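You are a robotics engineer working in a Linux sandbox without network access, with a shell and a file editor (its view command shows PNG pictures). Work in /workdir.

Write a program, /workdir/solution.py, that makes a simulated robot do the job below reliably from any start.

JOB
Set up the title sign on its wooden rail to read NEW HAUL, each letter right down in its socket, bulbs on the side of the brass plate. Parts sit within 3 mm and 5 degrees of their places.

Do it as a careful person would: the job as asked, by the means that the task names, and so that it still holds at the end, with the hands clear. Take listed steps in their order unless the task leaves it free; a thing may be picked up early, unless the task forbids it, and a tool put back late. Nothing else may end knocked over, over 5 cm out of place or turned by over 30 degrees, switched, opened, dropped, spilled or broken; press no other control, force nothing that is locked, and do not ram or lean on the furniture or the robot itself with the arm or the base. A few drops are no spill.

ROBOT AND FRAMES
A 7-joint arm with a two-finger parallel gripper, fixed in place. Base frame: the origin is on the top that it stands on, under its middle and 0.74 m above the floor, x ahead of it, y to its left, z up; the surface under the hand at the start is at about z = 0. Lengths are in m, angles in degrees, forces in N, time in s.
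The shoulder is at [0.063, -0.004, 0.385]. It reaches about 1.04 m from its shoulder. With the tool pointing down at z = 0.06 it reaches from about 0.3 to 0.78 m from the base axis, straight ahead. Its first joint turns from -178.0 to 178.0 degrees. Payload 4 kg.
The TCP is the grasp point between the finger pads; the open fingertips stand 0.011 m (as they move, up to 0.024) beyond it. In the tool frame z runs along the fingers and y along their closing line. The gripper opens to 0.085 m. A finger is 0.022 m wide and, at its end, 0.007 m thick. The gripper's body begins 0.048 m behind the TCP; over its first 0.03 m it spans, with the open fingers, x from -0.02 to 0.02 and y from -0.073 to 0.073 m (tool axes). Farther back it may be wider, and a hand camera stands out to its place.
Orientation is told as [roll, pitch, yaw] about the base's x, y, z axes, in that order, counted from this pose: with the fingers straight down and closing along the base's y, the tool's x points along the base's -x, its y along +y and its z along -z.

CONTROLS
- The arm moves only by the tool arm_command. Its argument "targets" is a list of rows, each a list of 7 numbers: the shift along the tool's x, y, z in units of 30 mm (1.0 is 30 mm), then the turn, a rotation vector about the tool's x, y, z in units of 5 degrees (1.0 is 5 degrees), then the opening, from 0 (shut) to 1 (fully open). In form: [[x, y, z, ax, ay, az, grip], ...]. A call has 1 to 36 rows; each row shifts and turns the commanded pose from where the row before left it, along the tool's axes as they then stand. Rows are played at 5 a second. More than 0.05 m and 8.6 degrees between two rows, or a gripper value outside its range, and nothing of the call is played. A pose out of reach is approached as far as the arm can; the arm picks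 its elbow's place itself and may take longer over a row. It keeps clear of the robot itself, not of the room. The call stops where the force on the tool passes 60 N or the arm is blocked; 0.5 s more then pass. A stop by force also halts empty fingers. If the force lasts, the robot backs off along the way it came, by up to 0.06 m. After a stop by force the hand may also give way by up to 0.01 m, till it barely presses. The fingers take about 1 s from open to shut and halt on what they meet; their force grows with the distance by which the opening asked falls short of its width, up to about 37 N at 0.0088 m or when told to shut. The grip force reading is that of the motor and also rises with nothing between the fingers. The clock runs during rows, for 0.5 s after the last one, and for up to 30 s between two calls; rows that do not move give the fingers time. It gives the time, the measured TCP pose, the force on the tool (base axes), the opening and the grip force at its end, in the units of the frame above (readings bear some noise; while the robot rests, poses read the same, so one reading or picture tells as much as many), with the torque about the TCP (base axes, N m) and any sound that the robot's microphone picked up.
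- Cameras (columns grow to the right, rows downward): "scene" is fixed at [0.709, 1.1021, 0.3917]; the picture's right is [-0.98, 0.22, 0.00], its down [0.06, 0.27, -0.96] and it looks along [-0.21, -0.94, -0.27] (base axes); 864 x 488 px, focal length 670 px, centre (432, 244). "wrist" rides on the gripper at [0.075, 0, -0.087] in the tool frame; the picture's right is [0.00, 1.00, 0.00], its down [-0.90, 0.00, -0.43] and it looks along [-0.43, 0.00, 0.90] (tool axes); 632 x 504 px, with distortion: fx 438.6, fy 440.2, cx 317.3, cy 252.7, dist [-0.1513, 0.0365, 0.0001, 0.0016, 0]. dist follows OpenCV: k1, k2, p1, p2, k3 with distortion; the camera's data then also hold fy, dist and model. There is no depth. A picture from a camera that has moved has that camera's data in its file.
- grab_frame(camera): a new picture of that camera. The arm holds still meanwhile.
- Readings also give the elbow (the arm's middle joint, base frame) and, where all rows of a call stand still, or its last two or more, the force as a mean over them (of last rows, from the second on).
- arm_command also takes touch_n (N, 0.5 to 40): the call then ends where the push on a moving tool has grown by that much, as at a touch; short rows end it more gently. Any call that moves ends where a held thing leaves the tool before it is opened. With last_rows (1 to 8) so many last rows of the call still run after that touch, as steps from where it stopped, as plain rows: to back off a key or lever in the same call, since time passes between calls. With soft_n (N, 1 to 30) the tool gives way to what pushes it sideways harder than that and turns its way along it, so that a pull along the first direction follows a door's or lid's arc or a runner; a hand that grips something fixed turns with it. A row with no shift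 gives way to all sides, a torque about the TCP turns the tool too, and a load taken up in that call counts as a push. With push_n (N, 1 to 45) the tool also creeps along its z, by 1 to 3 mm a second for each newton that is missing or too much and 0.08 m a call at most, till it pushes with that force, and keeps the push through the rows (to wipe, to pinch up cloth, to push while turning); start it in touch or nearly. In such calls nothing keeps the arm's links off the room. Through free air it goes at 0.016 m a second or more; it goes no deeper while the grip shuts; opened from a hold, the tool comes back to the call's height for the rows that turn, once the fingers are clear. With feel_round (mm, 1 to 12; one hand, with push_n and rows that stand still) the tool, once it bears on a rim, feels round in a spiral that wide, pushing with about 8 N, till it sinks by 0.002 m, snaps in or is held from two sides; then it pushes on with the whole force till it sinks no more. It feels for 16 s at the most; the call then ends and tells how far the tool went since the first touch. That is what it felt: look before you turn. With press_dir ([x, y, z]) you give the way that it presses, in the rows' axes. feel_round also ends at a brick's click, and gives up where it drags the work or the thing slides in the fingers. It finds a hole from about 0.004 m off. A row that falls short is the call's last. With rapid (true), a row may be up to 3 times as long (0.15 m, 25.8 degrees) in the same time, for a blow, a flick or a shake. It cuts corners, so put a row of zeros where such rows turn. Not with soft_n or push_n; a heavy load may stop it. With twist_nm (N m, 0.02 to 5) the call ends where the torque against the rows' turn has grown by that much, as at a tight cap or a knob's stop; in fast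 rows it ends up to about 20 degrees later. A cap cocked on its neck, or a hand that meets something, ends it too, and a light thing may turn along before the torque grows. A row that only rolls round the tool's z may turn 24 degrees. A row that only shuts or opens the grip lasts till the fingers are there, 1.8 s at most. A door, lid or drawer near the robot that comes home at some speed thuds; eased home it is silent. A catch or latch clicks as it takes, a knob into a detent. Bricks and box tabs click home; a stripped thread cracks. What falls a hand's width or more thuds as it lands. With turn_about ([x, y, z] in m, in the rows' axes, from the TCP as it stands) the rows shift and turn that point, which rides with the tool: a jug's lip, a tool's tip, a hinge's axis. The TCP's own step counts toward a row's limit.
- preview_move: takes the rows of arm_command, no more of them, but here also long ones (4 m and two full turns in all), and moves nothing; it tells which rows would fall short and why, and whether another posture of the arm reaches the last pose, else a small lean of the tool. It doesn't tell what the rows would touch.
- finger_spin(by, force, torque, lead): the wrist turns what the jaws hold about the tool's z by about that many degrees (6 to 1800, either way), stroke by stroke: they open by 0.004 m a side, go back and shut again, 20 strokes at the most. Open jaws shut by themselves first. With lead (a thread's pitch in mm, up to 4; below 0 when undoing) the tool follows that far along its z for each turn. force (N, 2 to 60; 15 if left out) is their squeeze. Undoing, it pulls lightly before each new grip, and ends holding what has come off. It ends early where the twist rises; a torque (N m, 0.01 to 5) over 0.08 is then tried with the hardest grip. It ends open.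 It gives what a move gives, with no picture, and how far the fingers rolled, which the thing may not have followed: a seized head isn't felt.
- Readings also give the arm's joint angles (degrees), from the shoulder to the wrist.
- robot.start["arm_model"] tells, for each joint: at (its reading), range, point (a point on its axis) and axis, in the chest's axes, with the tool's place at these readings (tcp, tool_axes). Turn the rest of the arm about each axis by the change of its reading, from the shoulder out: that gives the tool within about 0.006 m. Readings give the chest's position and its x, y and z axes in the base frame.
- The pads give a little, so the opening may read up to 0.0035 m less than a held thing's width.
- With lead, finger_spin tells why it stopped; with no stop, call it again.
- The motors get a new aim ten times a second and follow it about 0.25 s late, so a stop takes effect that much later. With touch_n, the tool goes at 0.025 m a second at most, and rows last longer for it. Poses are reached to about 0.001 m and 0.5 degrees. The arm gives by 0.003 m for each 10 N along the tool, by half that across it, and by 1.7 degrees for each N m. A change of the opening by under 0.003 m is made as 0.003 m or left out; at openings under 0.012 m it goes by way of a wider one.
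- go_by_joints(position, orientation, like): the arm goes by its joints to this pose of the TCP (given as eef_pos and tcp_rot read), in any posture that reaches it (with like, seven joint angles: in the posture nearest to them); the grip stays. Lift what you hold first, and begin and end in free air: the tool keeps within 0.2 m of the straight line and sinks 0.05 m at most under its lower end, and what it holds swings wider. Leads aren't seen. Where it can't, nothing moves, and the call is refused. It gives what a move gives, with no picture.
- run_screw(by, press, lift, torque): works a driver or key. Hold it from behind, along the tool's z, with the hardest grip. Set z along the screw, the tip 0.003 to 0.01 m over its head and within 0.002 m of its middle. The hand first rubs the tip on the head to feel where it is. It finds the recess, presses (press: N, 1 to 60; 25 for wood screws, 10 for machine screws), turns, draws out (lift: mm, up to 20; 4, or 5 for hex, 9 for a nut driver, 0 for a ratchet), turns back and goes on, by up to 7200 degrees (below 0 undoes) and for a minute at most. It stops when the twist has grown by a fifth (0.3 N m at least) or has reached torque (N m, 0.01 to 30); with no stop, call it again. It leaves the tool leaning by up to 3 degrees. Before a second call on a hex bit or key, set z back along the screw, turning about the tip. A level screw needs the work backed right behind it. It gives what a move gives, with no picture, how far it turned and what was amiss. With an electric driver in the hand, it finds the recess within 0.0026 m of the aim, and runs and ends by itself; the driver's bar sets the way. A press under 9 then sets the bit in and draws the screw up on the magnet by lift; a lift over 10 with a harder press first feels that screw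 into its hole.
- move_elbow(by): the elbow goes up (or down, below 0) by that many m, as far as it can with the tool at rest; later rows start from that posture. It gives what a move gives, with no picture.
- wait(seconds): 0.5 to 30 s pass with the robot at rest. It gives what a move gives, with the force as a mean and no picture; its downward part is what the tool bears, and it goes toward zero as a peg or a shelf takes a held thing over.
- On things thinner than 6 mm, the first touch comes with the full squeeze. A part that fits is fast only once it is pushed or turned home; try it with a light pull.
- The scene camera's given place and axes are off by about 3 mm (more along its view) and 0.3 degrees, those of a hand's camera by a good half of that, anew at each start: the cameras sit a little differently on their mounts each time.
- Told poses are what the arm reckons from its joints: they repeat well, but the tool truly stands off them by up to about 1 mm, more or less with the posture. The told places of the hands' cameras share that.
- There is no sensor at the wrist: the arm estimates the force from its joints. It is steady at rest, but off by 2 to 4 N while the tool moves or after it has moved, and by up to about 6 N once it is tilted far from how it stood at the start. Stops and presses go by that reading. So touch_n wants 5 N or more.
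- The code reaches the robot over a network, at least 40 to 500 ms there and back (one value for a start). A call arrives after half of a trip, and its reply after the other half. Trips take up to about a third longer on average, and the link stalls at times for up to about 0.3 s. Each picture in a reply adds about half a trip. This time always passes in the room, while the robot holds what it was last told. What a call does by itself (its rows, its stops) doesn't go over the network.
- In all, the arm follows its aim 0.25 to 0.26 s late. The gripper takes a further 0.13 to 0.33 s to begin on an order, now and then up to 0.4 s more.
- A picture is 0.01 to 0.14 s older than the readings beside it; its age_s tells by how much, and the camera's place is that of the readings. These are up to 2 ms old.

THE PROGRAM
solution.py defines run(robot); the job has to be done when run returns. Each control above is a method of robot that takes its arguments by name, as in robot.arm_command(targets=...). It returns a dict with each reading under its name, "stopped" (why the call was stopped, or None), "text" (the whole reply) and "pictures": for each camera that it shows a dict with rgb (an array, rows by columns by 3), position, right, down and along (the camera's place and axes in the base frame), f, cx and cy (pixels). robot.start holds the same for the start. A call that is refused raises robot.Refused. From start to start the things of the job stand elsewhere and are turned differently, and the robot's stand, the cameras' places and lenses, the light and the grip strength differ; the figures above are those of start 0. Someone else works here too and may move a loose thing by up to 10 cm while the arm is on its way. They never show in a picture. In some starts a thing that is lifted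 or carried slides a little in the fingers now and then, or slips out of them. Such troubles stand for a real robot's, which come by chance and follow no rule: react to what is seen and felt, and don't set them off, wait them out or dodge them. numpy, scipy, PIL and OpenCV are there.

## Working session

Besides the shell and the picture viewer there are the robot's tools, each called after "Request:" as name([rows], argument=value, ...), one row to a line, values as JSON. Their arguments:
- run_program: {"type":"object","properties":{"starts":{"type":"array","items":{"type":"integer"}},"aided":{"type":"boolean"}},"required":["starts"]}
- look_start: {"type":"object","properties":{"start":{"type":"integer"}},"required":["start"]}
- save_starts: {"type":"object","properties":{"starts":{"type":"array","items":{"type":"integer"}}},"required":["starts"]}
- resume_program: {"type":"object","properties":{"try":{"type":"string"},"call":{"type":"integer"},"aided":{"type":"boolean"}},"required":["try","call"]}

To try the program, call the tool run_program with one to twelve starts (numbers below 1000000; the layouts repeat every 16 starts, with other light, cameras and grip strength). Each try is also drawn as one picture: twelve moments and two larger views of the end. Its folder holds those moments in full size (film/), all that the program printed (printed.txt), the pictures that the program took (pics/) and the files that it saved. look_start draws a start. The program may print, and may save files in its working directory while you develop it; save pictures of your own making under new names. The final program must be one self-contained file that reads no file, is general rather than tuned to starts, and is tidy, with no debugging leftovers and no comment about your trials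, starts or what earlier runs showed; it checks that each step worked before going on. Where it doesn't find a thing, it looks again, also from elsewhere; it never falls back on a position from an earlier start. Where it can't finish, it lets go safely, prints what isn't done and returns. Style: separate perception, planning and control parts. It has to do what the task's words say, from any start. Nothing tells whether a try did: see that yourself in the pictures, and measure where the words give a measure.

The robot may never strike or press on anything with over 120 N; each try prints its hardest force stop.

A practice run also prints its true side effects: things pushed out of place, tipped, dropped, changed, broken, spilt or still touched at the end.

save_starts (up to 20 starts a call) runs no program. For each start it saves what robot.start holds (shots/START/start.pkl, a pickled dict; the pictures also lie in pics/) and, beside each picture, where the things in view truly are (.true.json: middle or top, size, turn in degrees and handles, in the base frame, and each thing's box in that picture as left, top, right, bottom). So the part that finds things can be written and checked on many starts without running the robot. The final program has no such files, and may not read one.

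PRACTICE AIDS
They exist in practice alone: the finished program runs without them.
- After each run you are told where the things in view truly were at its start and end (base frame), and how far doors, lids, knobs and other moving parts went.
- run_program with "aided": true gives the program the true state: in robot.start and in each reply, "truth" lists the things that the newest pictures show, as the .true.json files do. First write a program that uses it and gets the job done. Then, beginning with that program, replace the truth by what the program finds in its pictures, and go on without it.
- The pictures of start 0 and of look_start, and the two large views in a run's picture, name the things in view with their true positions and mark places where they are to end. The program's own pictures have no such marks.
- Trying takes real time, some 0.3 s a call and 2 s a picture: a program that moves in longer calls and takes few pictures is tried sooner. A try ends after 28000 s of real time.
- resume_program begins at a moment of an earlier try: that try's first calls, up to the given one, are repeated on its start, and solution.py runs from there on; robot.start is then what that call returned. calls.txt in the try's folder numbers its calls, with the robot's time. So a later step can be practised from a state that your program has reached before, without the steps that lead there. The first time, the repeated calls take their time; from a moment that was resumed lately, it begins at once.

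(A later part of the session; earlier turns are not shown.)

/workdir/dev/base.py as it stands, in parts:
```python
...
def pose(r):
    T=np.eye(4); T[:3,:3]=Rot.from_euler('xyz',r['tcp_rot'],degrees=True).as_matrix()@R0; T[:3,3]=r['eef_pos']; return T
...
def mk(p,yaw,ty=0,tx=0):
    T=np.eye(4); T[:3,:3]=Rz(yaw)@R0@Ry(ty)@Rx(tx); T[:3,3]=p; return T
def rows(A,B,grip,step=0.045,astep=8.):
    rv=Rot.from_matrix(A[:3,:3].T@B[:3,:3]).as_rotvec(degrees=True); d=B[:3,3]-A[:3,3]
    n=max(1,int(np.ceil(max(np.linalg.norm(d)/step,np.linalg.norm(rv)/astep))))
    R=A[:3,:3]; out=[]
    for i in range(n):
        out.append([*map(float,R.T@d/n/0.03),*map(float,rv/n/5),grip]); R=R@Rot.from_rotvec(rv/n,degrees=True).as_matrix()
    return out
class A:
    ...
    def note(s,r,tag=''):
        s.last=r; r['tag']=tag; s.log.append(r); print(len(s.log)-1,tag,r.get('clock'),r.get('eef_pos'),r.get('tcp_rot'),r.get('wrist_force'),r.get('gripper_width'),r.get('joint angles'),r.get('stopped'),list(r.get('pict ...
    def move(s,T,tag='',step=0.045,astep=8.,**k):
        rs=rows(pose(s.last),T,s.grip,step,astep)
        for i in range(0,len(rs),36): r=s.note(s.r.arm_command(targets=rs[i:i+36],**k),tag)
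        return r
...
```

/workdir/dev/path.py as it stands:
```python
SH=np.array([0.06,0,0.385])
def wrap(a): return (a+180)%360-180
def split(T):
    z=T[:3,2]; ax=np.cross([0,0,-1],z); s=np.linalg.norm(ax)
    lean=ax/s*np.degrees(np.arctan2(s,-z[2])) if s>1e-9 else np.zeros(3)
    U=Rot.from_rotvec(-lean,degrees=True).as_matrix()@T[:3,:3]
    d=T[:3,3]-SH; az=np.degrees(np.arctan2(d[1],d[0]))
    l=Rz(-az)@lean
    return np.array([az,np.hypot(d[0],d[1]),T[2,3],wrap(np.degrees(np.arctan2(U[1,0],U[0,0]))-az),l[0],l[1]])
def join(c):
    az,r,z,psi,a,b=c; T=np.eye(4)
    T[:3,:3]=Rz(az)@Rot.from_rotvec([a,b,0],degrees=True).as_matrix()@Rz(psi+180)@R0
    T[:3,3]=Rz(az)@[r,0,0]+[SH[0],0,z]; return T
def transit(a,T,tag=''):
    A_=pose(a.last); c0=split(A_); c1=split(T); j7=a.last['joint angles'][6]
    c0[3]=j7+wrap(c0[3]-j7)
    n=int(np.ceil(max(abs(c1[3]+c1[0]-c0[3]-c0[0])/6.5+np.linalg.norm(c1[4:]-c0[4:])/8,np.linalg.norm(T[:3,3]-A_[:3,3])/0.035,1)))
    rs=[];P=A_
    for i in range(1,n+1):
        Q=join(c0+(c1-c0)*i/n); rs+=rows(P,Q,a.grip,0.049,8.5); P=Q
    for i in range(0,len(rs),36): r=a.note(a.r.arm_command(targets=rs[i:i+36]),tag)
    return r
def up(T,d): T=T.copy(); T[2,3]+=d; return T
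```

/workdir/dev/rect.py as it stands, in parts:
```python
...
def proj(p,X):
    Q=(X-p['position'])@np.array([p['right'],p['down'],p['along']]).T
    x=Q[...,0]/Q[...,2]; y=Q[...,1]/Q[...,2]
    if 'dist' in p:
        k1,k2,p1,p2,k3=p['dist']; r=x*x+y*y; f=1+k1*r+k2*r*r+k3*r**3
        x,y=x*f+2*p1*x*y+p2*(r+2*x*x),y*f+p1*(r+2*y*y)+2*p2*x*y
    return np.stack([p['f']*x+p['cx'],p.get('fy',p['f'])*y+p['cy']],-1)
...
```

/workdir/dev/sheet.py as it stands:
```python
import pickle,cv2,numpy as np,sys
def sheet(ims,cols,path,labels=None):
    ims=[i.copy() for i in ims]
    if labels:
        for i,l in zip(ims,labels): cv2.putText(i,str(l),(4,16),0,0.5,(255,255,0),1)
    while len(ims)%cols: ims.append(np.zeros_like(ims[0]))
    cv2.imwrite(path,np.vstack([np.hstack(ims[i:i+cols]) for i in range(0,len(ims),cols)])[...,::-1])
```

View /workdir/v/a.png

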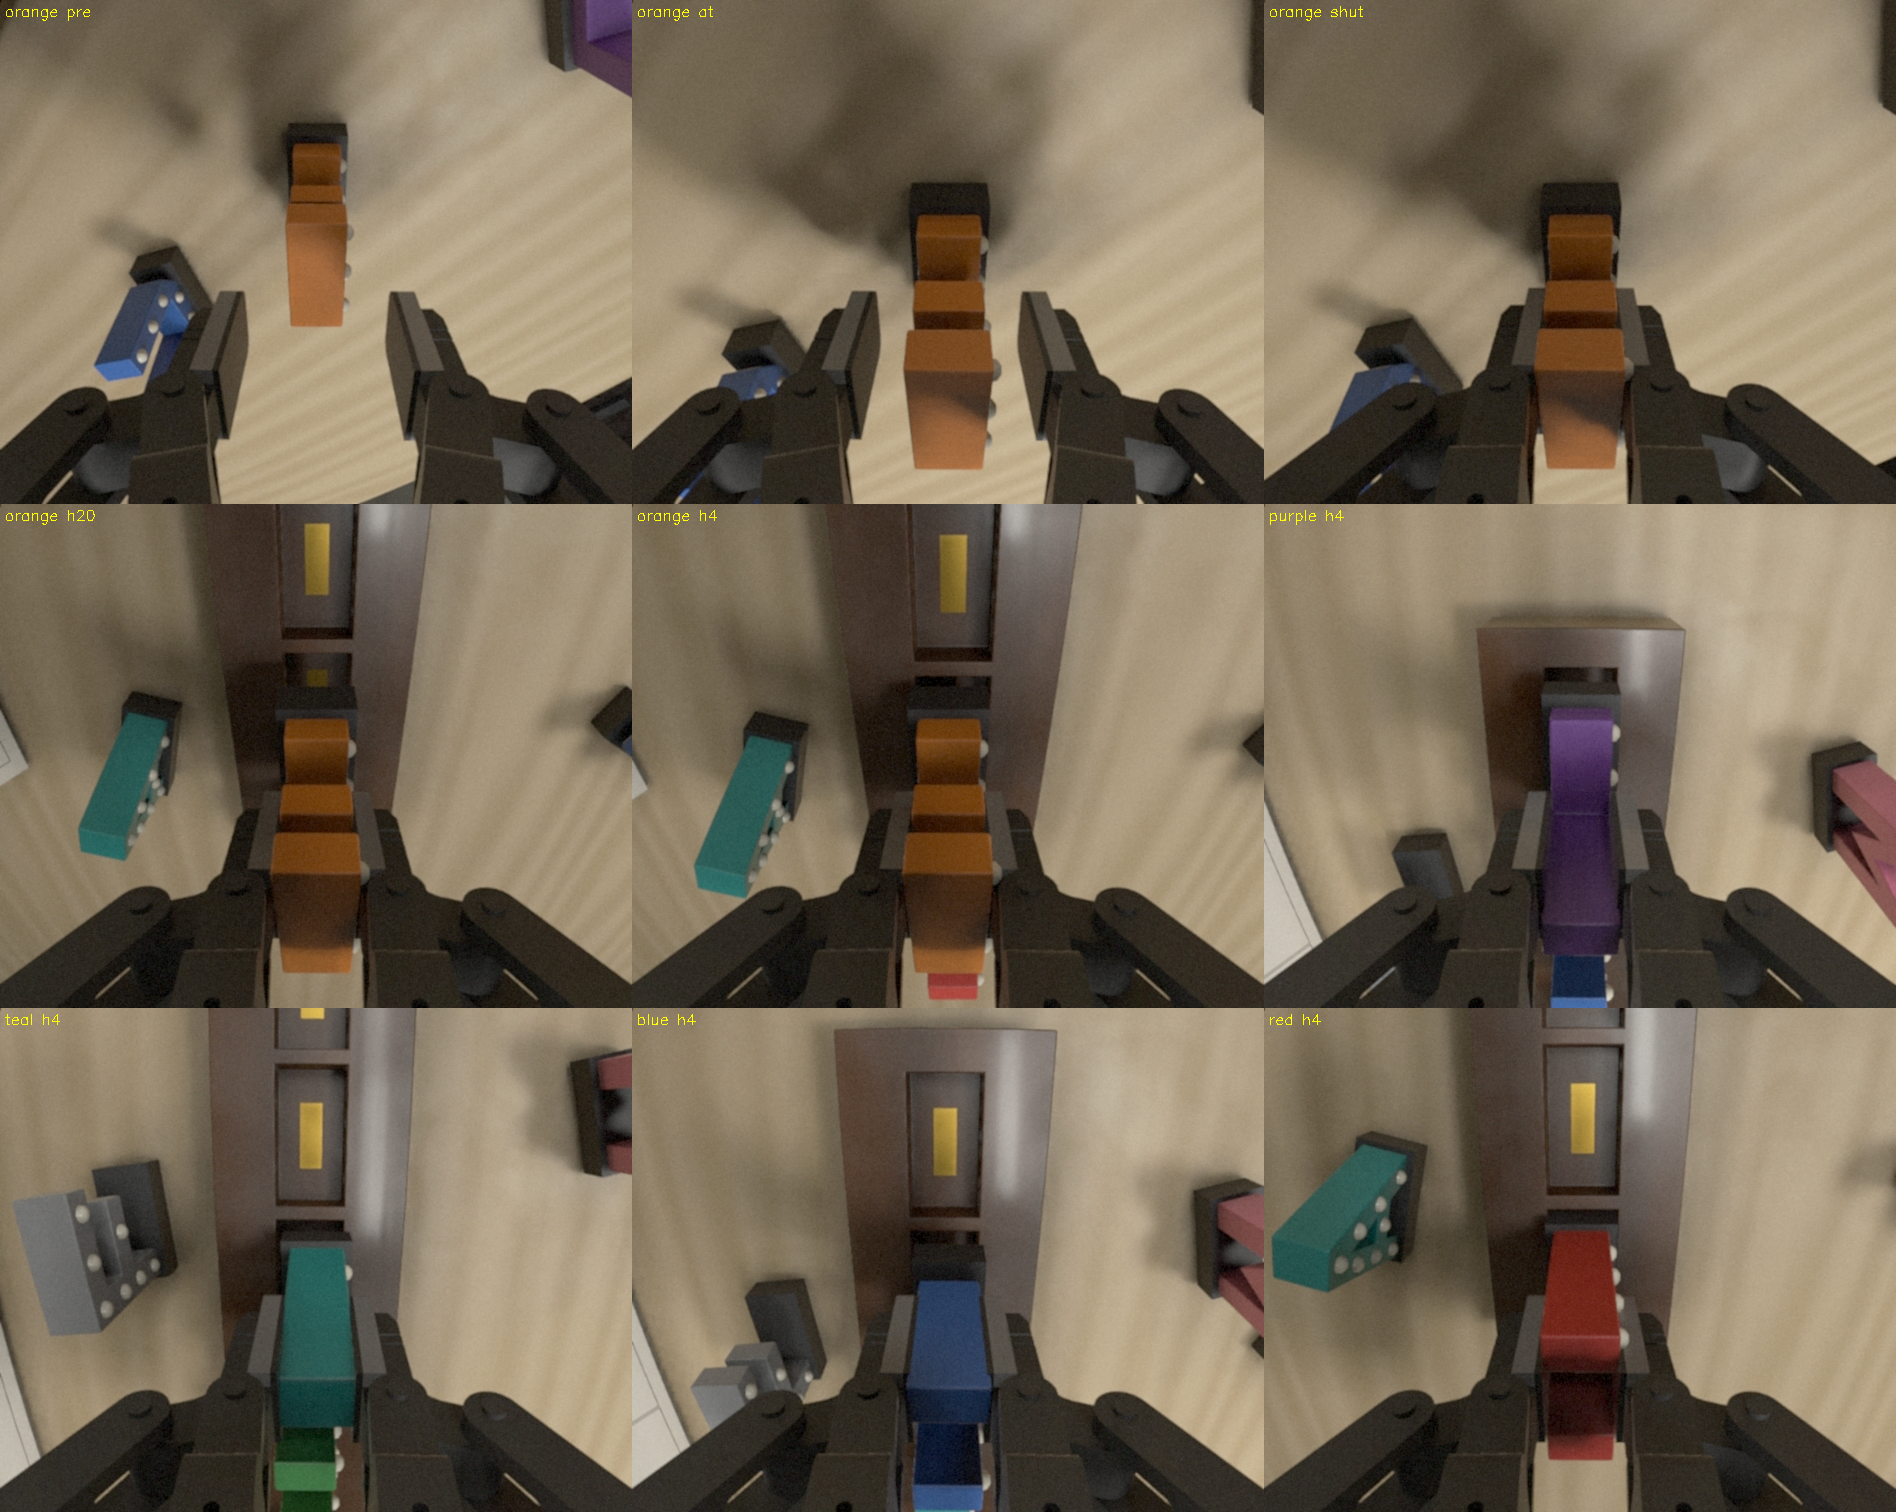

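```bash
cd /workdir; sed -n '26,56p' runs/006_start2/printed.txt | cut -c1-330 | grep "^[0-9]"; grep -E "^[0-9]+ (fine|[a-z]+ h4|[a-z]+ h20|[a-z]+ ins)" runs/006_start2/printed.txt | cut -c1-90 | sed -n '12,50p'; python3 -c "
import sys; sys.path.insert(0,'dev')
from rect import *
L=pickle.load(open('runs/006_start2/log.pkl','rb'))
P={(r['tag'],c):(i,p) for i,r in enumerate(L) if i and r.get('pictures') for c,p in r['pictures'].items()}
g=lambda im:(255*(im/255.)**0.55).astype(np.uint8)
ims=[]
# scene views of the hand, rectified onto tool planes
def rectify(p,T,axis):
    s=3
    a,z=np.meshgrid(np.arange(-110*s,130*s)/s,np.arange(-200*s,40*s)/s)
    X=np.stack([a,a*0,z] if axis==0 else [a*0,a,z],-1)/1000@T[:3,:3].T+T[:3,3]
    uv=proj(p,X).astype(np.float32); im=g(cv2.remap(p['rgb'],uv[...,0],uv[...,1],cv2.INTER_CUBIC))
    for k in range(10,240,20): cv2.line(im,(k*s,0),(k*s,999),(255,0,0) if k==110 else (0,155,155),1)
    for k in range(0,240,20): cv2.line(im,(0,k*s),(999,k*s),(255,0,0) if k==200 else (0,155,155),1)
    return im
s=pickle.load(open('shots/3/start.pkl','rb')); print(s['eef_pos'])
s=pickle.load(open('shots/13/start.pkl','rb')); ims.append(rectify(s['pictures']['scene'],pose(s),0))
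for k in ['open 0.5']:
    i,p=P[k,'scene']; ims.append(rectify(p,pose(L[i-2]),1))
sheet(ims,2,'v/a.png')
"
```

```text
40 red shut 51.0 [0.2912, 0.0108, 0.063] [-0.3, -0.5, -156.6] [-0.3, 0.3, 0.9] 0.018 [-43.6, 94.3, -85.9, 144.9, 95.2, 90.9, -78.1] None []
42 lift 52.9 [0.2879, 0.0121, 0.175] [0.1, 0.0, -157.0] [0.0, 0.4, 0.1] 0.018 [-46.0, 73.1, -102.0, 142.4, 70.4, 83.9, -74.1] None []
43 red lift 54.1 [0.2877, 0.012, 0.1752] [0.2, 0.0, -157.0] [-0.1, 0.6, 0.0] 0.018 [-46.0, 73.1, -102.0, 142.5, 70.3, 83.9, -74.2] None []
45 red over 60.3 [0.6566, 0.218, 0.1761] [0.1, -0.1, 43.9] [0.0, -0.5, 1.3] 0.018 [5.0, 62.0, -38.8, 57.7, 35.8, 70.6, -175.2] None []
46 red over 61.6 [0.6557, 0.2183, 0.1751] [0.1, -0.1, 43.9] [-0.7, 0.1, 0.7] 0.018 [4.9, 62.0, -38.9, 58.0, 36.0, 70.4, -175.4] None []
48  63.2 [0.656, 0.2197, 0.1051] [0.0, -0.2, 43.9] [-0.2, -0.4, 2.0] 0.018 [6.5, 66.3, -33.6, 60.4, 34.9, 62.2, -175.5] None []
49 red h20 64.4 [0.6559, 0.2194, 0.1052] [0.1, -0.1, 43.9] [-0.4, -0.2, 0.8] 0.018 [6.5, 66.3, -33.7, 60.3, 34.9, 62.3, -175.4] None []
51 fine 65.9 [0.6547, 0.2198, 0.0889] [0.2, 0.5, 44.0] [-0.4, -0.6, 0.7] 0.018 [6.9, 67.9, -32.9, 59.7, 34.8, 61.7, -175.2] None []
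52 fine 66.8 [0.6543, 0.22, 0.0883] [-0.1, 0.1, 44.2] [-1.8, -1.7, -0.4] 0.018 [6.9, 67.5, -32.8, 60.7, 35.1, 60.7, -175.5] None []
53 red h4 68.1 [0.6544, 0.22, 0.0884] [0.0, 0.1, 44.1] [-2.1, -2.1, 0.3] 0.018 [6.9, 67.6, -32.8, 60.6, 35.1, 60.8, -175.5] None []
55 red ins 70.0 [0.6541, 0.2195, 0.0842] [-0.1, 0.1, 44.2] [-2.5, -1.7, 3.4] 0.018 [8.7, 66.8, -27.7, 60.8, 30.1, 59.0, -172.9] stopped in row 4: the force on the tool changed by as much as was asked; the commanded pose now lies on the row's line, as far along as the tool got []
56 red ins 71.2 [0.6543, 0.2196, 0.0842] [0.0, 0.2, 44.2] [-3.7, -1.9, 4.0] 0.018 [8.8, 66.9, -27.7, 60.5, 30.0, 59.3, -172.8] None []
58 feel 89.0 [0.6519, 0.218, 0.0825] [-0.2, -1.2, 45.1] [-1.9, 2.8, 7.9] 0.018 [9.1, 65.2, -24.8, 63.8, 27.2, 55.1, -170.9] None []
88 fine 123.1 [0.6166, 0.1828, 0.0897] [0.2, -12.1, 44.0] [-0.5, -0.5, 1.4] 0.018 [8.3, 53
89 fine 124.1 [0.6166, 0.1828, 0.088] [-0.2, -11.7, 44.1] [0.0, -0.2, 0.6] 0.018 [8.9, 53.
90 orange h4 125.3 [0.6164, 0.1821, 0.0881] [-0.2, -11.7, 44.1] [-0.3, -0.1, 0.3] 0.018 [8
92 orange ins 128.0 [0.6161, 0.1827, 0.0731] [-0.1, -11.7, 44.0] [-1.2, -0.8, 0.6] 0.018 [
93 orange ins 129.3 [0.6163, 0.1827, 0.0731] [0.0, -11.6, 44.0] [-3.1, -1.1, 1.0] 0.018 [9
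107 fine 153.1 [0.582, 0.0042, 0.0554] [0.3, -0.1, -23.1] [0.4, 0.6, 1.4] 0.0429 [-32.1, 7
108 fine 154.1 [0.5824, 0.0038, 0.055] [-0.4, 0.2, -23.1] [0.1, 1.5, 1.0] 0.0432 [-31.5, 7
122 yellow h20 177.3 [0.5777, 0.145, 0.1049] [0.1, 0.0, 44.4] [-0.3, 0.9, 0.4] 0.018 [10.7
124 fine 178.6 [0.5786, 0.1457, 0.0926] [0.2, -0.2, 43.9] [-1.3, 1.2, 7.6] 0.018 [10.9, 53
125 fine 179.6 [0.5783, 0.1456, 0.0924] [0.0, -0.5, 43.9] [-2.2, 1.3, 12.7] 0.018 [10.9, 5
126 yellow h4 180.8 [0.5783, 0.1457, 0.0924] [0.0, -0.5, 43.9] [-2.0, 1.3, 12.4] 0.018 [10
128 yellow ins 182.6 [0.5776, 0.1448, 0.0925] [0.0, 0.0, 43.9] [-1.3, 0.7, 2.7] 0.018 [11.
129 yellow ins 183.8 [0.5774, 0.1449, 0.0926] [-0.2, 0.3, 43.9] [-0.4, 1.2, 1.5] 0.018 [11
145 fine 207.9 [0.4446, -0.1401, 0.0547] [0.1, -5.0, 55.0] [0.0, 2.0, 0.7] 0.0423 [-31.2, 
146 fine 208.9 [0.4455, -0.1402, 0.0556] [-0.3, -5.3, 55.0] [-0.8, 1.5, 0.1] 0.0423 [-31.4
159 green h20 223.3 [0.5174, 0.0869, 0.1049] [0.1, -4.7, 44.4] [-0.3, 0.5, 1.2] 0.018 [3.1
161 fine 224.6 [0.5172, 0.0857, 0.089] [0.1, -5.1, 43.9] [0.5, 0.9, -0.1] 0.018 [3.2, 46.3
162 fine 225.6 [0.5171, 0.0869, 0.089] [0.2, -5.2, 43.9] [0.2, 0.6, 0.0] 0.018 [3.2, 46.3,
163 green h4 226.8 [0.5171, 0.0868, 0.089] [0.2, -5.2, 43.9] [0.2, 0.5, 0.0] 0.018 [3.2, 4
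165 green ins 228.7 [0.5167, 0.0876, 0.086] [-0.1, -4.8, 43.9] [-1.3, 0.4, 1.8] 0.018 [4.1
166 green ins 229.9 [0.5168, 0.0875, 0.086] [-0.1, -4.9, 43.9] [-1.1, 0.5, 1.5] 0.018 [4.1
182 fine 253.2 [0.6943, 0.1466, 0.0562] [-0.2, 7.7, 28.0] [-0.2, 0.1, 1.1] 0.0429 [16.3, 7
183 fine 254.1 [0.6937, 0.1457, 0.0542] [0.1, 8.2, 28.0] [-0.2, -0.5, 1.4] 0.0429 [16.1, 7
196 teal h20 269.0 [0.4786, 0.0492, 0.1048] [0.0, 8.1, 43.9] [-0.5, 0.5, 1.5] 0.018 [13.5,
198 fine 270.3 [0.4784, 0.0494, 0.09] [0.0, 8.2, 43.9] [0.2, 0.6, 3.6] 0.018 [13.6, 46.8, 
199 fine 271.3 [0.478, 0.0493, 0.09] [0.1, 7.8, 44.4] [-1.0, 1.0, 6.4] 0.018 [13.2, 46.6, 
200 teal h4 272.5 [0.4781, 0.0492, 0.09] [0.1, 7.7, 44.4] [-0.8, 0.9, 6.0] 0.018 [13.2, 46
202 teal ins 274.3 [0.4781, 0.0493, 0.0898] [0.1, 7.8, 44.4] [-0.6, 1.0, 2.0] 0.018 [13.3,
203 teal ins 275.5 [0.4784, 0.0493, 0.0899] [0.1, 7.8, 44.4] [-0.6, 1.0, 1.8] 0.018 [13.3,
219 fine 300.9 [0.5223, 0.304, 0.0553] [-0.2, -0.2, 104.6] [-0.1, 0.5, 1.8] 0.0423 [28.1, 
220 fine 301.9 [0.5216, 0.3044, 0.055] [0.3, -0.4, 105.1] [0.3, 0.2, 0.6] 0.0423 [27.8, 58
233 blue h20 316.8 [0.431, 0.0046, 0.1057] [0.0, 0.1, 44.1] [-0.5, 0.9, 1.0] 0.018 [2.2, 3
235 fine 318.1 [0.4322, 0.0038, 0.0886] [0.0, 0.1, 44.1] [0.4, -0.6, 0.6] 0.018 [1.9, 41.7
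236 fine 319.1 [0.4315, 0.0033, 0.0894] [0.0, 0.1, 44.1] [0.3, -0.2, -0.1] 0.018 [1.9, 41.
237 blue h4 320.4 [0.4315, 0.0033, 0.0894] [0.0, 0.1, 44.1] [0.2, -0.2, 0.0] 0.018 [1.9, 4
239 blue ins 322.2 [0.4319, 0.0036, 0.0854] [-0.1, 0.1, 43.6] [0.2, 0.2, 1.0] 0.018 [1.9, 
240 blue ins 323.4 [0.4319, 0.0035, 0.0854] [-0.1, 0.1, 43.6] [0.4, 0.1, 1.0] 0.018 [1.9, 
256 fine 345.6 [0.3422, 0.188, 0.0557] [-0.1, 0.1, 107.3] [-0.7, 1.4, 1.5] 0.0429 [32.0, 4
257 fine 346.6 [0.342, 0.1878, 0.0541] [0.0, 0.1, 106.7] [0.1, 1.0, 1.5] 0.0429 [32.1, 46.
[0.5425, 0.0441, 0.2782]
```

View /workdir/v/a.png

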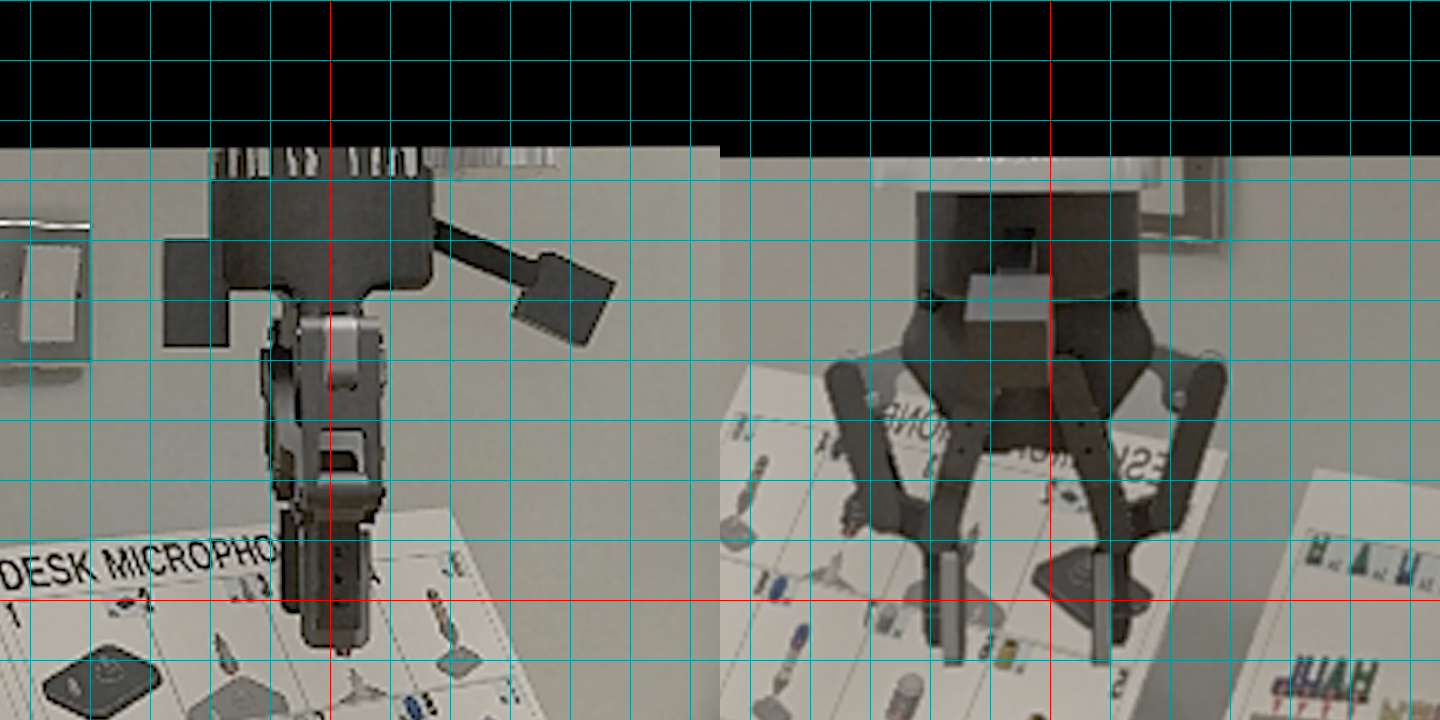

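```bash
cd /workdir; sed -n '20,25p' runs/006_start2/printed.txt | cut -c1-400; grep -m3 -i short runs/006_start2/printed.txt | cut -c1-500; cat > dev/e5.py <<'EOF'
def run(robot):
    a=A(robot)
    a.move(up(pose(a.last),0.06))
    transit(a,mk([0.55,0.15,0.2],45,ty=-10))
    print('----')
    a.note(robot.wait(seconds=1))
    C=pose(a.last); 
    def step(d,rv=(0,0,0),n=1,z=0,tag='',**k):
        nonlocal C
        N=C.copy(); N[:3,3]+=np.array(d)/1000; N[:3,:3]=Rot.from_rotvec(rv,degrees=True).as_matrix()@C[:3,:3]
        rs=rows(C,N,1.,max(np.linalg.norm(d)/1000/n*1.001,1e-5),8)+[[0,0,0,0,0,0,1.]]*z
        r=robot.arm_command(targets=rs,**k); C=N; P=pose(r)
        print(tag,d,rv,'err',np.round((P[:3,3]-C[:3,3])*1000,1),np.round(Rot.from_matrix(P[:3,:3]@C[:3,:3].T).as_rotvec(degrees=True),2),r['joint angles'],r['wrist_force'])
    for i in range(5): step([0,0,-3])
    for i in range(2): step([0,0,0],z=2)
    for i in range(4): step([0.3,0,0])
    for i in range(4): step([0,0.3,0])
    for i in range(4): step([-0.3,0,0])
    for i in range(5): step([0,0,-3],n=3,z=2)
    for i in range(3): step([0,0,15],n=3,z=2); step([0,0,-15],n=3,z=2)
    for i in range(4): step([0,0,-3],n=2,tag='touch',touch_n=6)
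    for i in range(6): step([0,0,-1],n=1,z=1)
    for i in range(3): step([0,0,0],(0,0,0.3))
    for i in range(3): step([0,0,0],(0.3,0,0))
    r=robot.move_elbow(by=0.3); print(r['text'])
    transit(a,mk([0.30,0.05,0.2],-150)); print(a.last['text'])
    r=robot.move_elbow(by=0.3); a.note(r); print(r['text'])
    a.move(mk([0.30,0.05,0.12],-150)); print(a.last['text'])
    a.move(mk([0.26,0.05,0.12],-150)); print(a.last['text'])
EOF
cat dev/base.py dev/path.py dev/e5.py > solution.py
```

```text
34 red down 44.4 [0.2898, 0.0113, 0.1052] [-0.4, -0.5, -157.2] [0.2, 0.3, 0.4] 0.0429 [-43.9, 79.4, -85.8, 144.9, 86.6, 78.7, -77.3] None []
35 fine 45.6 [0.2913, 0.0106, 0.0805] [-0.4, -0.5, -157.1] [0.3, -0.2, 1.5] 0.0429 [-43.6, 88.2, -86.0, 144.9, 91.6, 85.9, -78.4] None []
36 fine 46.5 [0.2913, 0.0107, 0.0629] [-0.4, -0.6, -156.7] [-0.3, 0.2, 0.9] 0.0429 [-43.7, 94.3, -85.9, 144.9, 95.2, 90.9, -77.9] None []
37 red at 47.8 [0.2913, 0.0108, 0.063] [-0.3, -0.5, -156.6] [-0.3, 0.3, 0.9] 0.0429 [-43.6, 94.3, -85.9, 144.9, 95.2, 90.9, -78.1] None []
39 red shut 49.8 [0.2912, 0.0108, 0.063] [-0.3, -0.5, -156.6] [-0.3, 0.3, 0.9] 0.018 [-43.6, 94.3, -85.9, 144.9, 95.2, 90.9, -78.1] None []
32.4
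```

Request:
run_program(starts=[4], aided=true)

```text
start 4: the program ran to its end; ended at 86 s after 55 calls; force stops 0; side effects: none; picture: runs/007_start4/film.png
truly, at the start (base frame, m): sign rail middle [0.516, 0.12, 0.015], turned -135.0 degrees; red sign letter middle [0.283, 0.219, 0.036], turned 70.0 degrees; orange sign letter middle [0.42, 0.248, 0.036], turned 150.0 degrees; yellow sign letter middle [0.603, 0.086, 0.036], turned 109.0 degrees; green sign letter middle [0.493, -0.035, 0.036], turned -147.0 degrees; teal sign letter middle [0.672, 0.135, 0.036], turned 168.0 degrees; blue sign letter middle [0.544, 0.275, 0.036], turned -134.0 degrees; purple sign letter middle [0.476, 0.201, 0.036], turned 143.0 degrees; pink sign letter middle [0.378, 0.124, 0.036], turned -120.0 degrees; grey sign letter middle [0.552, 0.014, 0.036], turned -130.0 degrees; shock mount middle [0.276, -0.035, 0.022], turned -135.0 degrees; sign leaflet middle [0.738, -0.049, 0.133], turned -134.0 degrees; microphone body middle [0.308, -0.159, 0.046], turned -135.0 degrees
truly, at the end (base frame, m): sign rail middle [0.516, 0.12, 0.015], turned -135.0 degrees; red sign letter middle [0.283, 0.219, 0.036], turned 70.0 degrees; orange sign letter middle [0.42, 0.248, 0.036], turned 150.0 degrees; yellow sign letter middle [0.603, 0.086, 0.036], turned 109.0 degrees; green sign letter middle [0.493, -0.035, 0.036], turned -147.0 degrees; teal sign letter middle [0.672, 0.135, 0.036], turned 168.0 degrees; blue sign letter middle [0.544, 0.275, 0.036], turned -134.0 degrees; purple sign letter middle [0.476, 0.201, 0.036], turned 143.0 degrees; shock mount middle [0.276, -0.035, 0.022], turned -135.0 degrees; pink sign letter middle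 [0.378, 0.124, 0.036], turned -120.0 degrees; microphone stem middle [0.194, -0.074, 0.023], turned -135.0 degrees; microphone body middle [0.308, -0.159, 0.046], turned -135.0 degrees; microphone capsule middle [0.124, -0.117, 0.009], turned -135.0 degrees; grey sign letter middle [0.552, 0.014, 0.036], turned -130.0 degrees; microphone base middle [0.186, -0.229, 0.016], turned -135.0 degrees; microphone grille middle [0.071, -0.177, 0.022], turned -135.0 degrees
pproached as far as the arm can: row 1
chest position: [-0.0, 0.0002, 0.3848]
chest axes: [[1.0, 0.0, 0.0], [0.0, 1.0, 0.0], [0.0, 0.0, 1.0]]
5  77.4 [0.3001, 0.0471, 0.1491] [-0.7, 0.9, -149.3] [-0.7, -0.6, -1.1] 0.0851 [-7.4, 27.1, -22.1, 142.7, 38.6, 14.4, -19.3] None []
clock: 77.4
eef_pos: [0.3001, 0.0471, 0.1491]
tcp_rot: [-0.7, 0.9, -149.3]
wrist_force: [-0.7, -0.6, -1.1]
moment: [0.23, -0.19, -0.25]
gripper_width: 0.0851
grip_force: 0.0
joint angles: [-7.4, 27.1, -22.1, 142.7, 38.6, 14.4, -19.3]
elbow: [0.247, -0.0299, 0.7599]
joints allow a turn about the tool's z of: [280.0, -240.0]
chest position: [-0.0, 0.0002, 0.3848]
chest axes: [[1.0, 0.0, 0.0], [0.0, 1.0, 0.0], [0.0, 0.0, 1.0]]
6  79.2 [0.3001, 0.0472, 0.149] [-0.7, 0.8, -149.5] [0.3, 0.3, -0.9] 0.0851 [1.3, 25.6, -10.7, 142.9, 18.1, 11.9, 1.9] None []
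clock: 79.2
eef_pos: [0.3001, 0.0472, 0.149]
tcp_rot: [-0.7, 0.8, -149.5]
wrist_force: [0.3, 0.3, -0.9]
moment: [0.07, 0.02, -0.21]
gripper_width: 0.0851
grip_force: 0.2
joint angles: [1.3, 25.6, -10.7, 142.9, 18.1, 11.9, 1.9]
elbow: [0.2409, -0.0011, 0.7649]
out of reach, approached as far as the arm can: row 1
chest position: [-0.0, 0.0002, 0.3848]
chest axes: [[1.0, 0.0, 0.0], [0.0, 1.0, 0.0], [0.0, 0.0, 1.0]]
7  80.2 [0.3002, 0.0496, 0.1195] [-0.1, -0.4, -149.9] [-1.3, -1.1, -0.6] 0.0851 [8.8, 32.0, -3.4, 143.4, 19.9, 5.3, -1.4] None []
clock: 80.2
eef_pos: [0.3002, 0.0496, 0.1195]
tcp_rot: [-0.1, -0.4, -149.9]
wrist_force: [-1.3, -1.1, -0.6]
moment: [0.18, -0.24, -0.21]
gripper_width: 0.0851
grip_force: 0.0
joint angles: [8.8, 32.0, -3.4, 143.4, 19.9, 5.3, -1.4]
elbow: [0.2809, 0.029, 0.7419]
joints allow a turn about the tool's z of: [280.0, -240.0]
chest position: [-0.0, 0.0002, 0.3848]
chest axes: [[1.0, 0.0, 0.0], [0.0, 1.0, 0.0], [0.0, 0.0, 1.0]]
8  86.0 [0.2819, 0.0506, 0.1207] [0.0, -0.2, -150.0] [1.4, -1.0, -0.4] 0.0851 [-34.1, 73.7, -85.9, 145.3, 83.7, 74.4, -79.6] None []
clock: 86.0
eef_pos: [0.2819, 0.0506, 0.1207]
tcp_rot: [0.0, -0.2, -150.0]
wrist_force: [1.4, -1.0, -0.4]
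moment: [0.29, 0.25, -0.03]
gripper_width: 0.0851
grip_force: 0.1
joint angles: [-34.1, 73.7, -85.9, 145.3, 83.7, 74.4, -79.6]
elbow: [0.387, -0.2351, 0.5091]
out of reach, approached as far as the arm can: row 1 (row 1: joint 4 at its end (1 is at the shoulder); short by 0.022 m and 1.0 degrees)
joints allow a turn about the tool's z of: [100.0, -260.0]
chest position: [-0.0, 0.0002, 0.3848]
chest axes: [[1.0, 0.0, 0.0], [0.0, 1.0, 0.0], [0.0, 0.0, 1.0]]
```

```bash
cd /workdir; grep -vE "^(chest|moment|grip|clock|wrist_f)" runs/007_start4/printed.txt | cut -c1-260
```

```text
1  1.1 [0.4482, 0.1012, 0.4155] [0.0, -0.1, 0.0] [-0.7, 0.0, -1.8] 0.0851 [-18.5, 18.0, -44.8, 88.8, 12.9, 78.4, 152.5] None []
2  9.0 [0.5221, 0.1362, 0.26] [-7.1, 0.0, 133.1] [0.8, -1.4, -0.3] 0.0851 [19.1, 27.8, 7.3, 99.4, -9.5, 47.1, -53.6] None []
3  12.6 [0.5499, 0.1507, 0.199] [0.2, -9.9, 45.1] [0.0, -0.3, -0.2] 0.0851 [31.1, 37.3, 26.5, 100.2, -33.1, 41.9, -121.3] None []
----
4  14.3 [0.5501, 0.1507, 0.1995] [0.1, -9.9, 45.2] [-0.1, -0.4, -0.1] 0.0851 [31.0, 37.2, 26.4, 100.2, -33.0, 41.9, -121.1] None []
 [0, 0, -3] (0, 0, 0) err [ 0.2 -0.2 -0.5] [ 0.  -0.   0.1] [30.9, 37.5, 26.2, 100.4, -33.3, 41.5, -120.8] [0.5, -0.2, 0.1]
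 [0, 0, -3] (0, 0, 0) err [-0.5  0.4 -0.6] [ 0.  -0.   0.1] [30.8, 37.8, 25.9, 100.7, -33.6, 41.0, -120.6] [0.1, -0.6, 0.3]
 [0, 0, -3] (0, 0, 0) err [ 0.4 -0.2 -0.5] [0.07 0.07 0.02] [30.6, 38.2, 25.7, 100.6, -33.8, 40.7, -120.3] [-0.2, -0.5, 0.3]
 [0, 0, -3] (0, 0, 0) err [ 0.5 -0.1 -0.5] [0.07 0.07 0.02] [30.4, 38.4, 25.5, 100.8, -34.1, 40.2, -120.1] [0.1, -0.7, 0.4]
 [0, 0, -3] (0, 0, 0) err [ 0.6  0.  -0.7] [0. 0. 0.] [30.3, 38.7, 25.3, 100.9, -34.3, 39.8, -119.8] [0.8, -0.9, 0.2]
 [0, 0, 0] (0, 0, 0) err [ 0.5  0.2 -0.4] [0. 0. 0.] [30.3, 38.7, 25.3, 100.9, -34.3, 39.8, -119.8] [0.7, -1.0, 0.1]
 [0, 0, 0] (0, 0, 0) err [ 0.5  0.2 -0.4] [0. 0. 0.] [30.3, 38.7, 25.3, 100.9, -34.3, 39.8, -119.8] [0.7, -1.1, 0.1]
 [0.3, 0, 0] (0, 0, 0) err [ 0.2  0.2 -0.4] [0. 0. 0.] [30.3, 38.7, 25.3, 100.9, -34.3, 39.8, -119.8] [0.9, -1.1, 0.2]
 [0.3, 0, 0] (0, 0, 0) err [-0.1  0.2 -0.4] [0. 0. 0.] [30.3, 38.7, 25.3, 100.9, -34.3, 39.8, -119.8] [0.7, -0.9, 0.2]
 [0.3, 0, 0] (0, 0, 0) err [-0.4  0.2 -0.4] [0. 0. 0.] [30.3, 38.7, 25.3, 100.9, -34.3, 39.8, -119.8] [0.8, -1.0, 0.1]
 [0.3, 0, 0] (0, 0, 0) err [ 0.3  0.1 -0.5] [0.07 0.07 0.02] [30.2, 38.8, 25.3, 100.7, -34.3, 39.9, -119.8] [0.7, -0.5, 0.2]
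 [0, 0.3, 0] (0, 0, 0) err [ 0.3 -0.1 -0.5] [0. 0. 0.] [30.3, 38.8, 25.3, 100.7, -34.3, 39.9, -119.8] [0.5, -0.4, 0.2]
 [0, 0.3, 0] (0, 0, 0) err [ 0.3 -0.5 -0.5] [0. 0. 0.] [30.3, 38.8, 25.3, 100.7, -34.3, 39.9, -119.8] [0.5, -0.4, 0.3]
 [0, 0.3, 0] (0, 0, 0) err [ 0.3 -0.7 -0.5] [0. 0. 0.] [30.3, 38.8, 25.3, 100.7, -34.3, 39.9, -119.8] [0.6, -0.4, 0.0]
 [0, 0.3, 0] (0, 0, 0) err [ 0.3 -0.1 -0.5] [ 0.  -0.   0.1] [30.4, 38.8, 25.4, 100.7, -34.3, 40.0, -120.0] [0.4, -0.3, 0.3]
 [-0.3, 0, 0] (0, 0, 0) err [-0.4 -0.1 -0.6] [ 0.07 -0.07  0.1 ] [30.4, 38.7, 25.3, 100.9, -34.3, 39.8, -119.9] [0.8, -0.6, 0.0]
 [-0.3, 0, 0] (0, 0, 0) err [-0.1 -0.2 -0.5] [0. 0. 0.] [30.4, 38.7, 25.3, 100.9, -34.3, 39.8, -120.0] [0.7, -0.5, 0.0]
 [-0.3, 0, 0] (0, 0, 0) err [ 0.2 -0.2 -0.6] [0. 0. 0.] [30.4, 38.7, 25.3, 100.9, -34.3, 39.8, -120.0] [0.7, -0.6, -0.1]
 [-0.3, 0, 0] (0, 0, 0) err [ 0.5 -0.2 -0.6] [0. 0. 0.] [30.4, 38.7, 25.3, 100.9, -34.3, 39.8, -120.0] [0.9, -0.5, -0.1]
 [0, 0, -3] (0, 0, 0) err [-0.1 -0.3 -0.8] [0. 0. 0.] [30.3, 39.0, 25.1, 101.1, -34.6, 39.3, -119.7] [-0.1, 0.0, 0.5]
 [0, 0, -3] (0, 0, 0) err [ 0.3 -0.4 -0.4] [ 0.  -0.   0.1] [30.1, 39.3, 24.9, 101.1, -34.8, 39.0, -119.4] [-0.5, 0.6, 0.7]
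 [0, 0, -3] (0, 0, 0) err [-0.6 -0.3 -0.9] [0.07 0.07 0.02] [30.0, 39.5, 24.6, 101.5, -35.1, 38.5, -119.1] [0.1, 0.5, 1.0]
 [0, 0, -3] (0, 0, 0) err [-0.3  0.1 -0.2] [0. 0. 0.] [29.9, 39.8, 24.4, 101.5, -35.3, 38.2, -119.0] [-0.3, 0.1, 0.4]
 [0, 0, -3] (0, 0, 0) err [-0.2 -0.4 -0.6] [ 0.  -0.   0.1] [29.7, 40.1, 24.2, 101.6, -35.6, 37.7, -118.6] [-0.8, 0.0, 0.0]
 [0, 0, 15] (0, 0, 0) err [ 0.2 -0.9 -0.8] [ 0.07 -0.07  0.  ] [30.4, 38.7, 25.4, 101.0, -34.4, 39.8, -119.8] [0.3, -0.7, -0.7]
 [0, 0, -15] (0, 0, 0) err [-0.5 -0.8 -0.7] [0. 0. 0.] [29.7, 40.1, 24.2, 101.7, -35.7, 37.7, -118.5] [0.7, -0.9, 0.6]
 [0, 0, 15] (0, 0, 0) err [-0.2 -0.7 -0.6] [0. 0. 0.] [30.5, 38.7, 25.4, 101.0, -34.5, 39.8, -119.8] [1.1, -0.7, 0.5]
 [0, 0, -15] (0, 0, 0) err [-0.6 -0.6 -0.3] [0. 0. 0.] [29.8, 40.1, 24.3, 101.7, -35.7, 37.7, -118.5] [0.3, -1.7, 0.5]
 [0, 0, 15] (0, 0, 0) err [-0.3 -0.4 -0.6] [ 0.07 -0.07  0.1 ] [30.5, 38.7, 25.5, 101.0, -34.5, 39.8, -119.7] [0.3, -1.0, 0.7]
 [0, 0, -15] (0, 0, 0) err [-0.2 -0.8 -0.4] [0.07 0.07 0.02] [29.7, 40.1, 24.4, 101.6, -35.8, 37.8, -118.5] [0.1, -1.1, 1.1]
touch [0, 0, -3] (0, 0, 0) err [-0.7 -0.5 -0.6] [0.07 0.07 0.02] [29.6, 40.4, 24.1, 101.8, -36.1, 37.3, -118.2] [0.5, -1.3, 1.0]
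touch [0, 0, -3] (0, 0, 0) err [-0.6 -0.4 -1.3] [0.07 0.07 0.02] [29.5, 40.8, 23.8, 101.9, -36.3, 36.9, -117.9] [1.0, -1.7, 0.4]
touch [0, 0, -3] (0, 0, 0) err [-0.7 -1.3 -0.6] [0.07 0.07 0.02] [29.2, 41.0, 23.6, 102.1, -36.6, 36.5, -117.6] [0.3, -1.4, 0.3]
touch [0, 0, -3] (0, 0, 0) err [-0.5 -1.3 -1.4] [0. 0. 0.] [29.0, 41.4, 23.3, 102.2, -36.9, 36.0, -117.3] [0.4, -1.2, 0.0]
 [0, 0, -1] (0, 0, 0) err [-0.5 -0.9 -1.2] [0. 0. 0.] [29.0, 41.5, 23.2, 102.2, -37.0, 35.9, -117.2] [0.7, -1.0, -0.1]
 [0, 0, -1] (0, 0, 0) err [-0.9 -1.  -1.2] [0. 0. 0.] [28.9, 41.6, 23.1, 102.3, -37.1, 35.7, -117.1] [0.5, -1.1, -0.7]
 [0, 0, -1] (0, 0, 0) err [-0.7 -1.  -1.4] [0.07 0.07 0.02] [28.9, 41.7, 23.1, 102.3, -37.2, 35.6, -117.0] [0.3, -1.0, -0.3]
 [0, 0, -1] (0, 0, 0) err [-0.7 -1.1 -1.5] [0.07 0.07 0.02] [28.8, 41.8, 23.0, 102.3, -37.3, 35.5, -116.9] [0.0, -0.8, -0.3]
 [0, 0, -1] (0, 0, 0) err [-0.7 -1.1 -1.6] [0.07 0.07 0.02] [28.7, 41.9, 22.9, 102.3, -37.4, 35.3, -116.8] [-0.3, -1.1, 0.1]
 [0, 0, -1] (0, 0, 0) err [-0.6 -1.1 -1.4] [0.07 0.07 0.02] [28.7, 42.0, 22.8, 102.4, -37.4, 35.2, -116.7] [0.0, -1.3, -0.3]
 [0, 0, 0] (0, 0, 0.3) err [-0.6 -1.1 -1.3] [ 0.  -0.  -0.2] [28.7, 42.0, 22.8, 102.4, -37.4, 35.2, -116.7] [0.0, -1.4, -0.3]
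 [0, 0, 0] (0, 0, 0.3) err [-0.6 -1.2 -1.4] [-0.  -0.  -0.1] [28.5, 42.0, 22.6, 102.3, -37.3, 35.2, -116.3] [-0.1, -1.0, -0.5]
 [0, 0, 0] (0, 0, 0.3) err [-0.6 -1.1 -1.3] [-0.  -0.  -0.3] [28.5, 42.0, 22.6, 102.3, -37.3, 35.2, -116.3] [0.1, -1.0, -0.6]
 [0, 0, 0] (0.3, 0, 0) err [-0.6 -1.1 -1.3] [-0.3  0.  -0.3] [28.5, 42.0, 22.6, 102.3, -37.3, 35.2, -116.3] [0.0, -1.1, -0.5]
 [0, 0, 0] (0.3, 0, 0) err [-0.6 -1.2 -1.4] [ 0.03 -0.06 -0.33] [27.9, 41.8, 22.1, 102.5, -37.8, 35.0, -115.6] [-0.1, -0.7, -0.6]
 [0, 0, 0] (0.3, 0, 0) err [-1.  -0.8 -0.8] [ 0.01 -0.06 -0.19] [27.5, 41.7, 21.7, 102.6, -38.1, 35.0, -115.1] [-0.2, -0.3, -1.1]
eef_pos: [0.5493, 0.1511, 0.1509]
tcp_rot: [0.6, -10.6, 45.8]
joint angles: [20.1, 40.6, 10.4, 102.3, -25.6, 31.4, -125.6]
elbow: [0.3201, 0.0892, 0.703]
out of reach, approached as far as the arm can: row 1
5  77.4 [0.3001, 0.0471, 0.1491] [-0.7, 0.9, -149.3] [-0.7, -0.6, -1.1] 0.0851 [-7.4, 27.1, -22.1, 142.7, 38.6, 14.4, -19.3] None []
eef_pos: [0.3001, 0.0471, 0.1491]
tcp_rot: [-0.7, 0.9, -149.3]
joint angles: [-7.4, 27.1, -22.1, 142.7, 38.6, 14.4, -19.3]
elbow: [0.247, -0.0299, 0.7599]
joints allow a turn about the tool's z of: [280.0, -240.0]
6  79.2 [0.3001, 0.0472, 0.149] [-0.7, 0.8, -149.5] [0.3, 0.3, -0.9] 0.0851 [1.3, 25.6, -10.7, 142.9, 18.1, 11.9, 1.9] None []
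eef_pos: [0.3001, 0.0472, 0.149]
tcp_rot: [-0.7, 0.8, -149.5]
joint angles: [1.3, 25.6, -10.7, 142.9, 18.1, 11.9, 1.9]
elbow: [0.2409, -0.0011, 0.7649]
out of reach, approached as far as the arm can: row 1
7  80.2 [0.3002, 0.0496, 0.1195] [-0.1, -0.4, -149.9] [-1.3, -1.1, -0.6] 0.0851 [8.8, 32.0, -3.4, 143.4, 19.9, 5.3, -1.4] None []
eef_pos: [0.3002, 0.0496, 0.1195]
tcp_rot: [-0.1, -0.4, -149.9]
joint angles: [8.8, 32.0, -3.4, 143.4, 19.9, 5.3, -1.4]
elbow: [0.2809, 0.029, 0.7419]
joints allow a turn about the tool's z of: [280.0, -240.0]
8  86.0 [0.2819, 0.0506, 0.1207] [0.0, -0.2, -150.0] [1.4, -1.0, -0.4] 0.0851 [-34.1, 73.7, -85.9, 145.3, 83.7, 74.4, -79.6] None []
eef_pos: [0.2819, 0.0506, 0.1207]
tcp_rot: [0.0, -0.2, -150.0]
joint angles: [-34.1, 73.7, -85.9, 145.3, 83.7, 74.4, -79.6]
elbow: [0.387, -0.2351, 0.5091]
out of reach, approached as far as the arm can: row 1 (row 1: joint 4 at its end (1 is at the shoulder); short by 0.022 m and 1.0 degrees)
joints allow a turn about the tool's z of: [100.0, -260.0]
```

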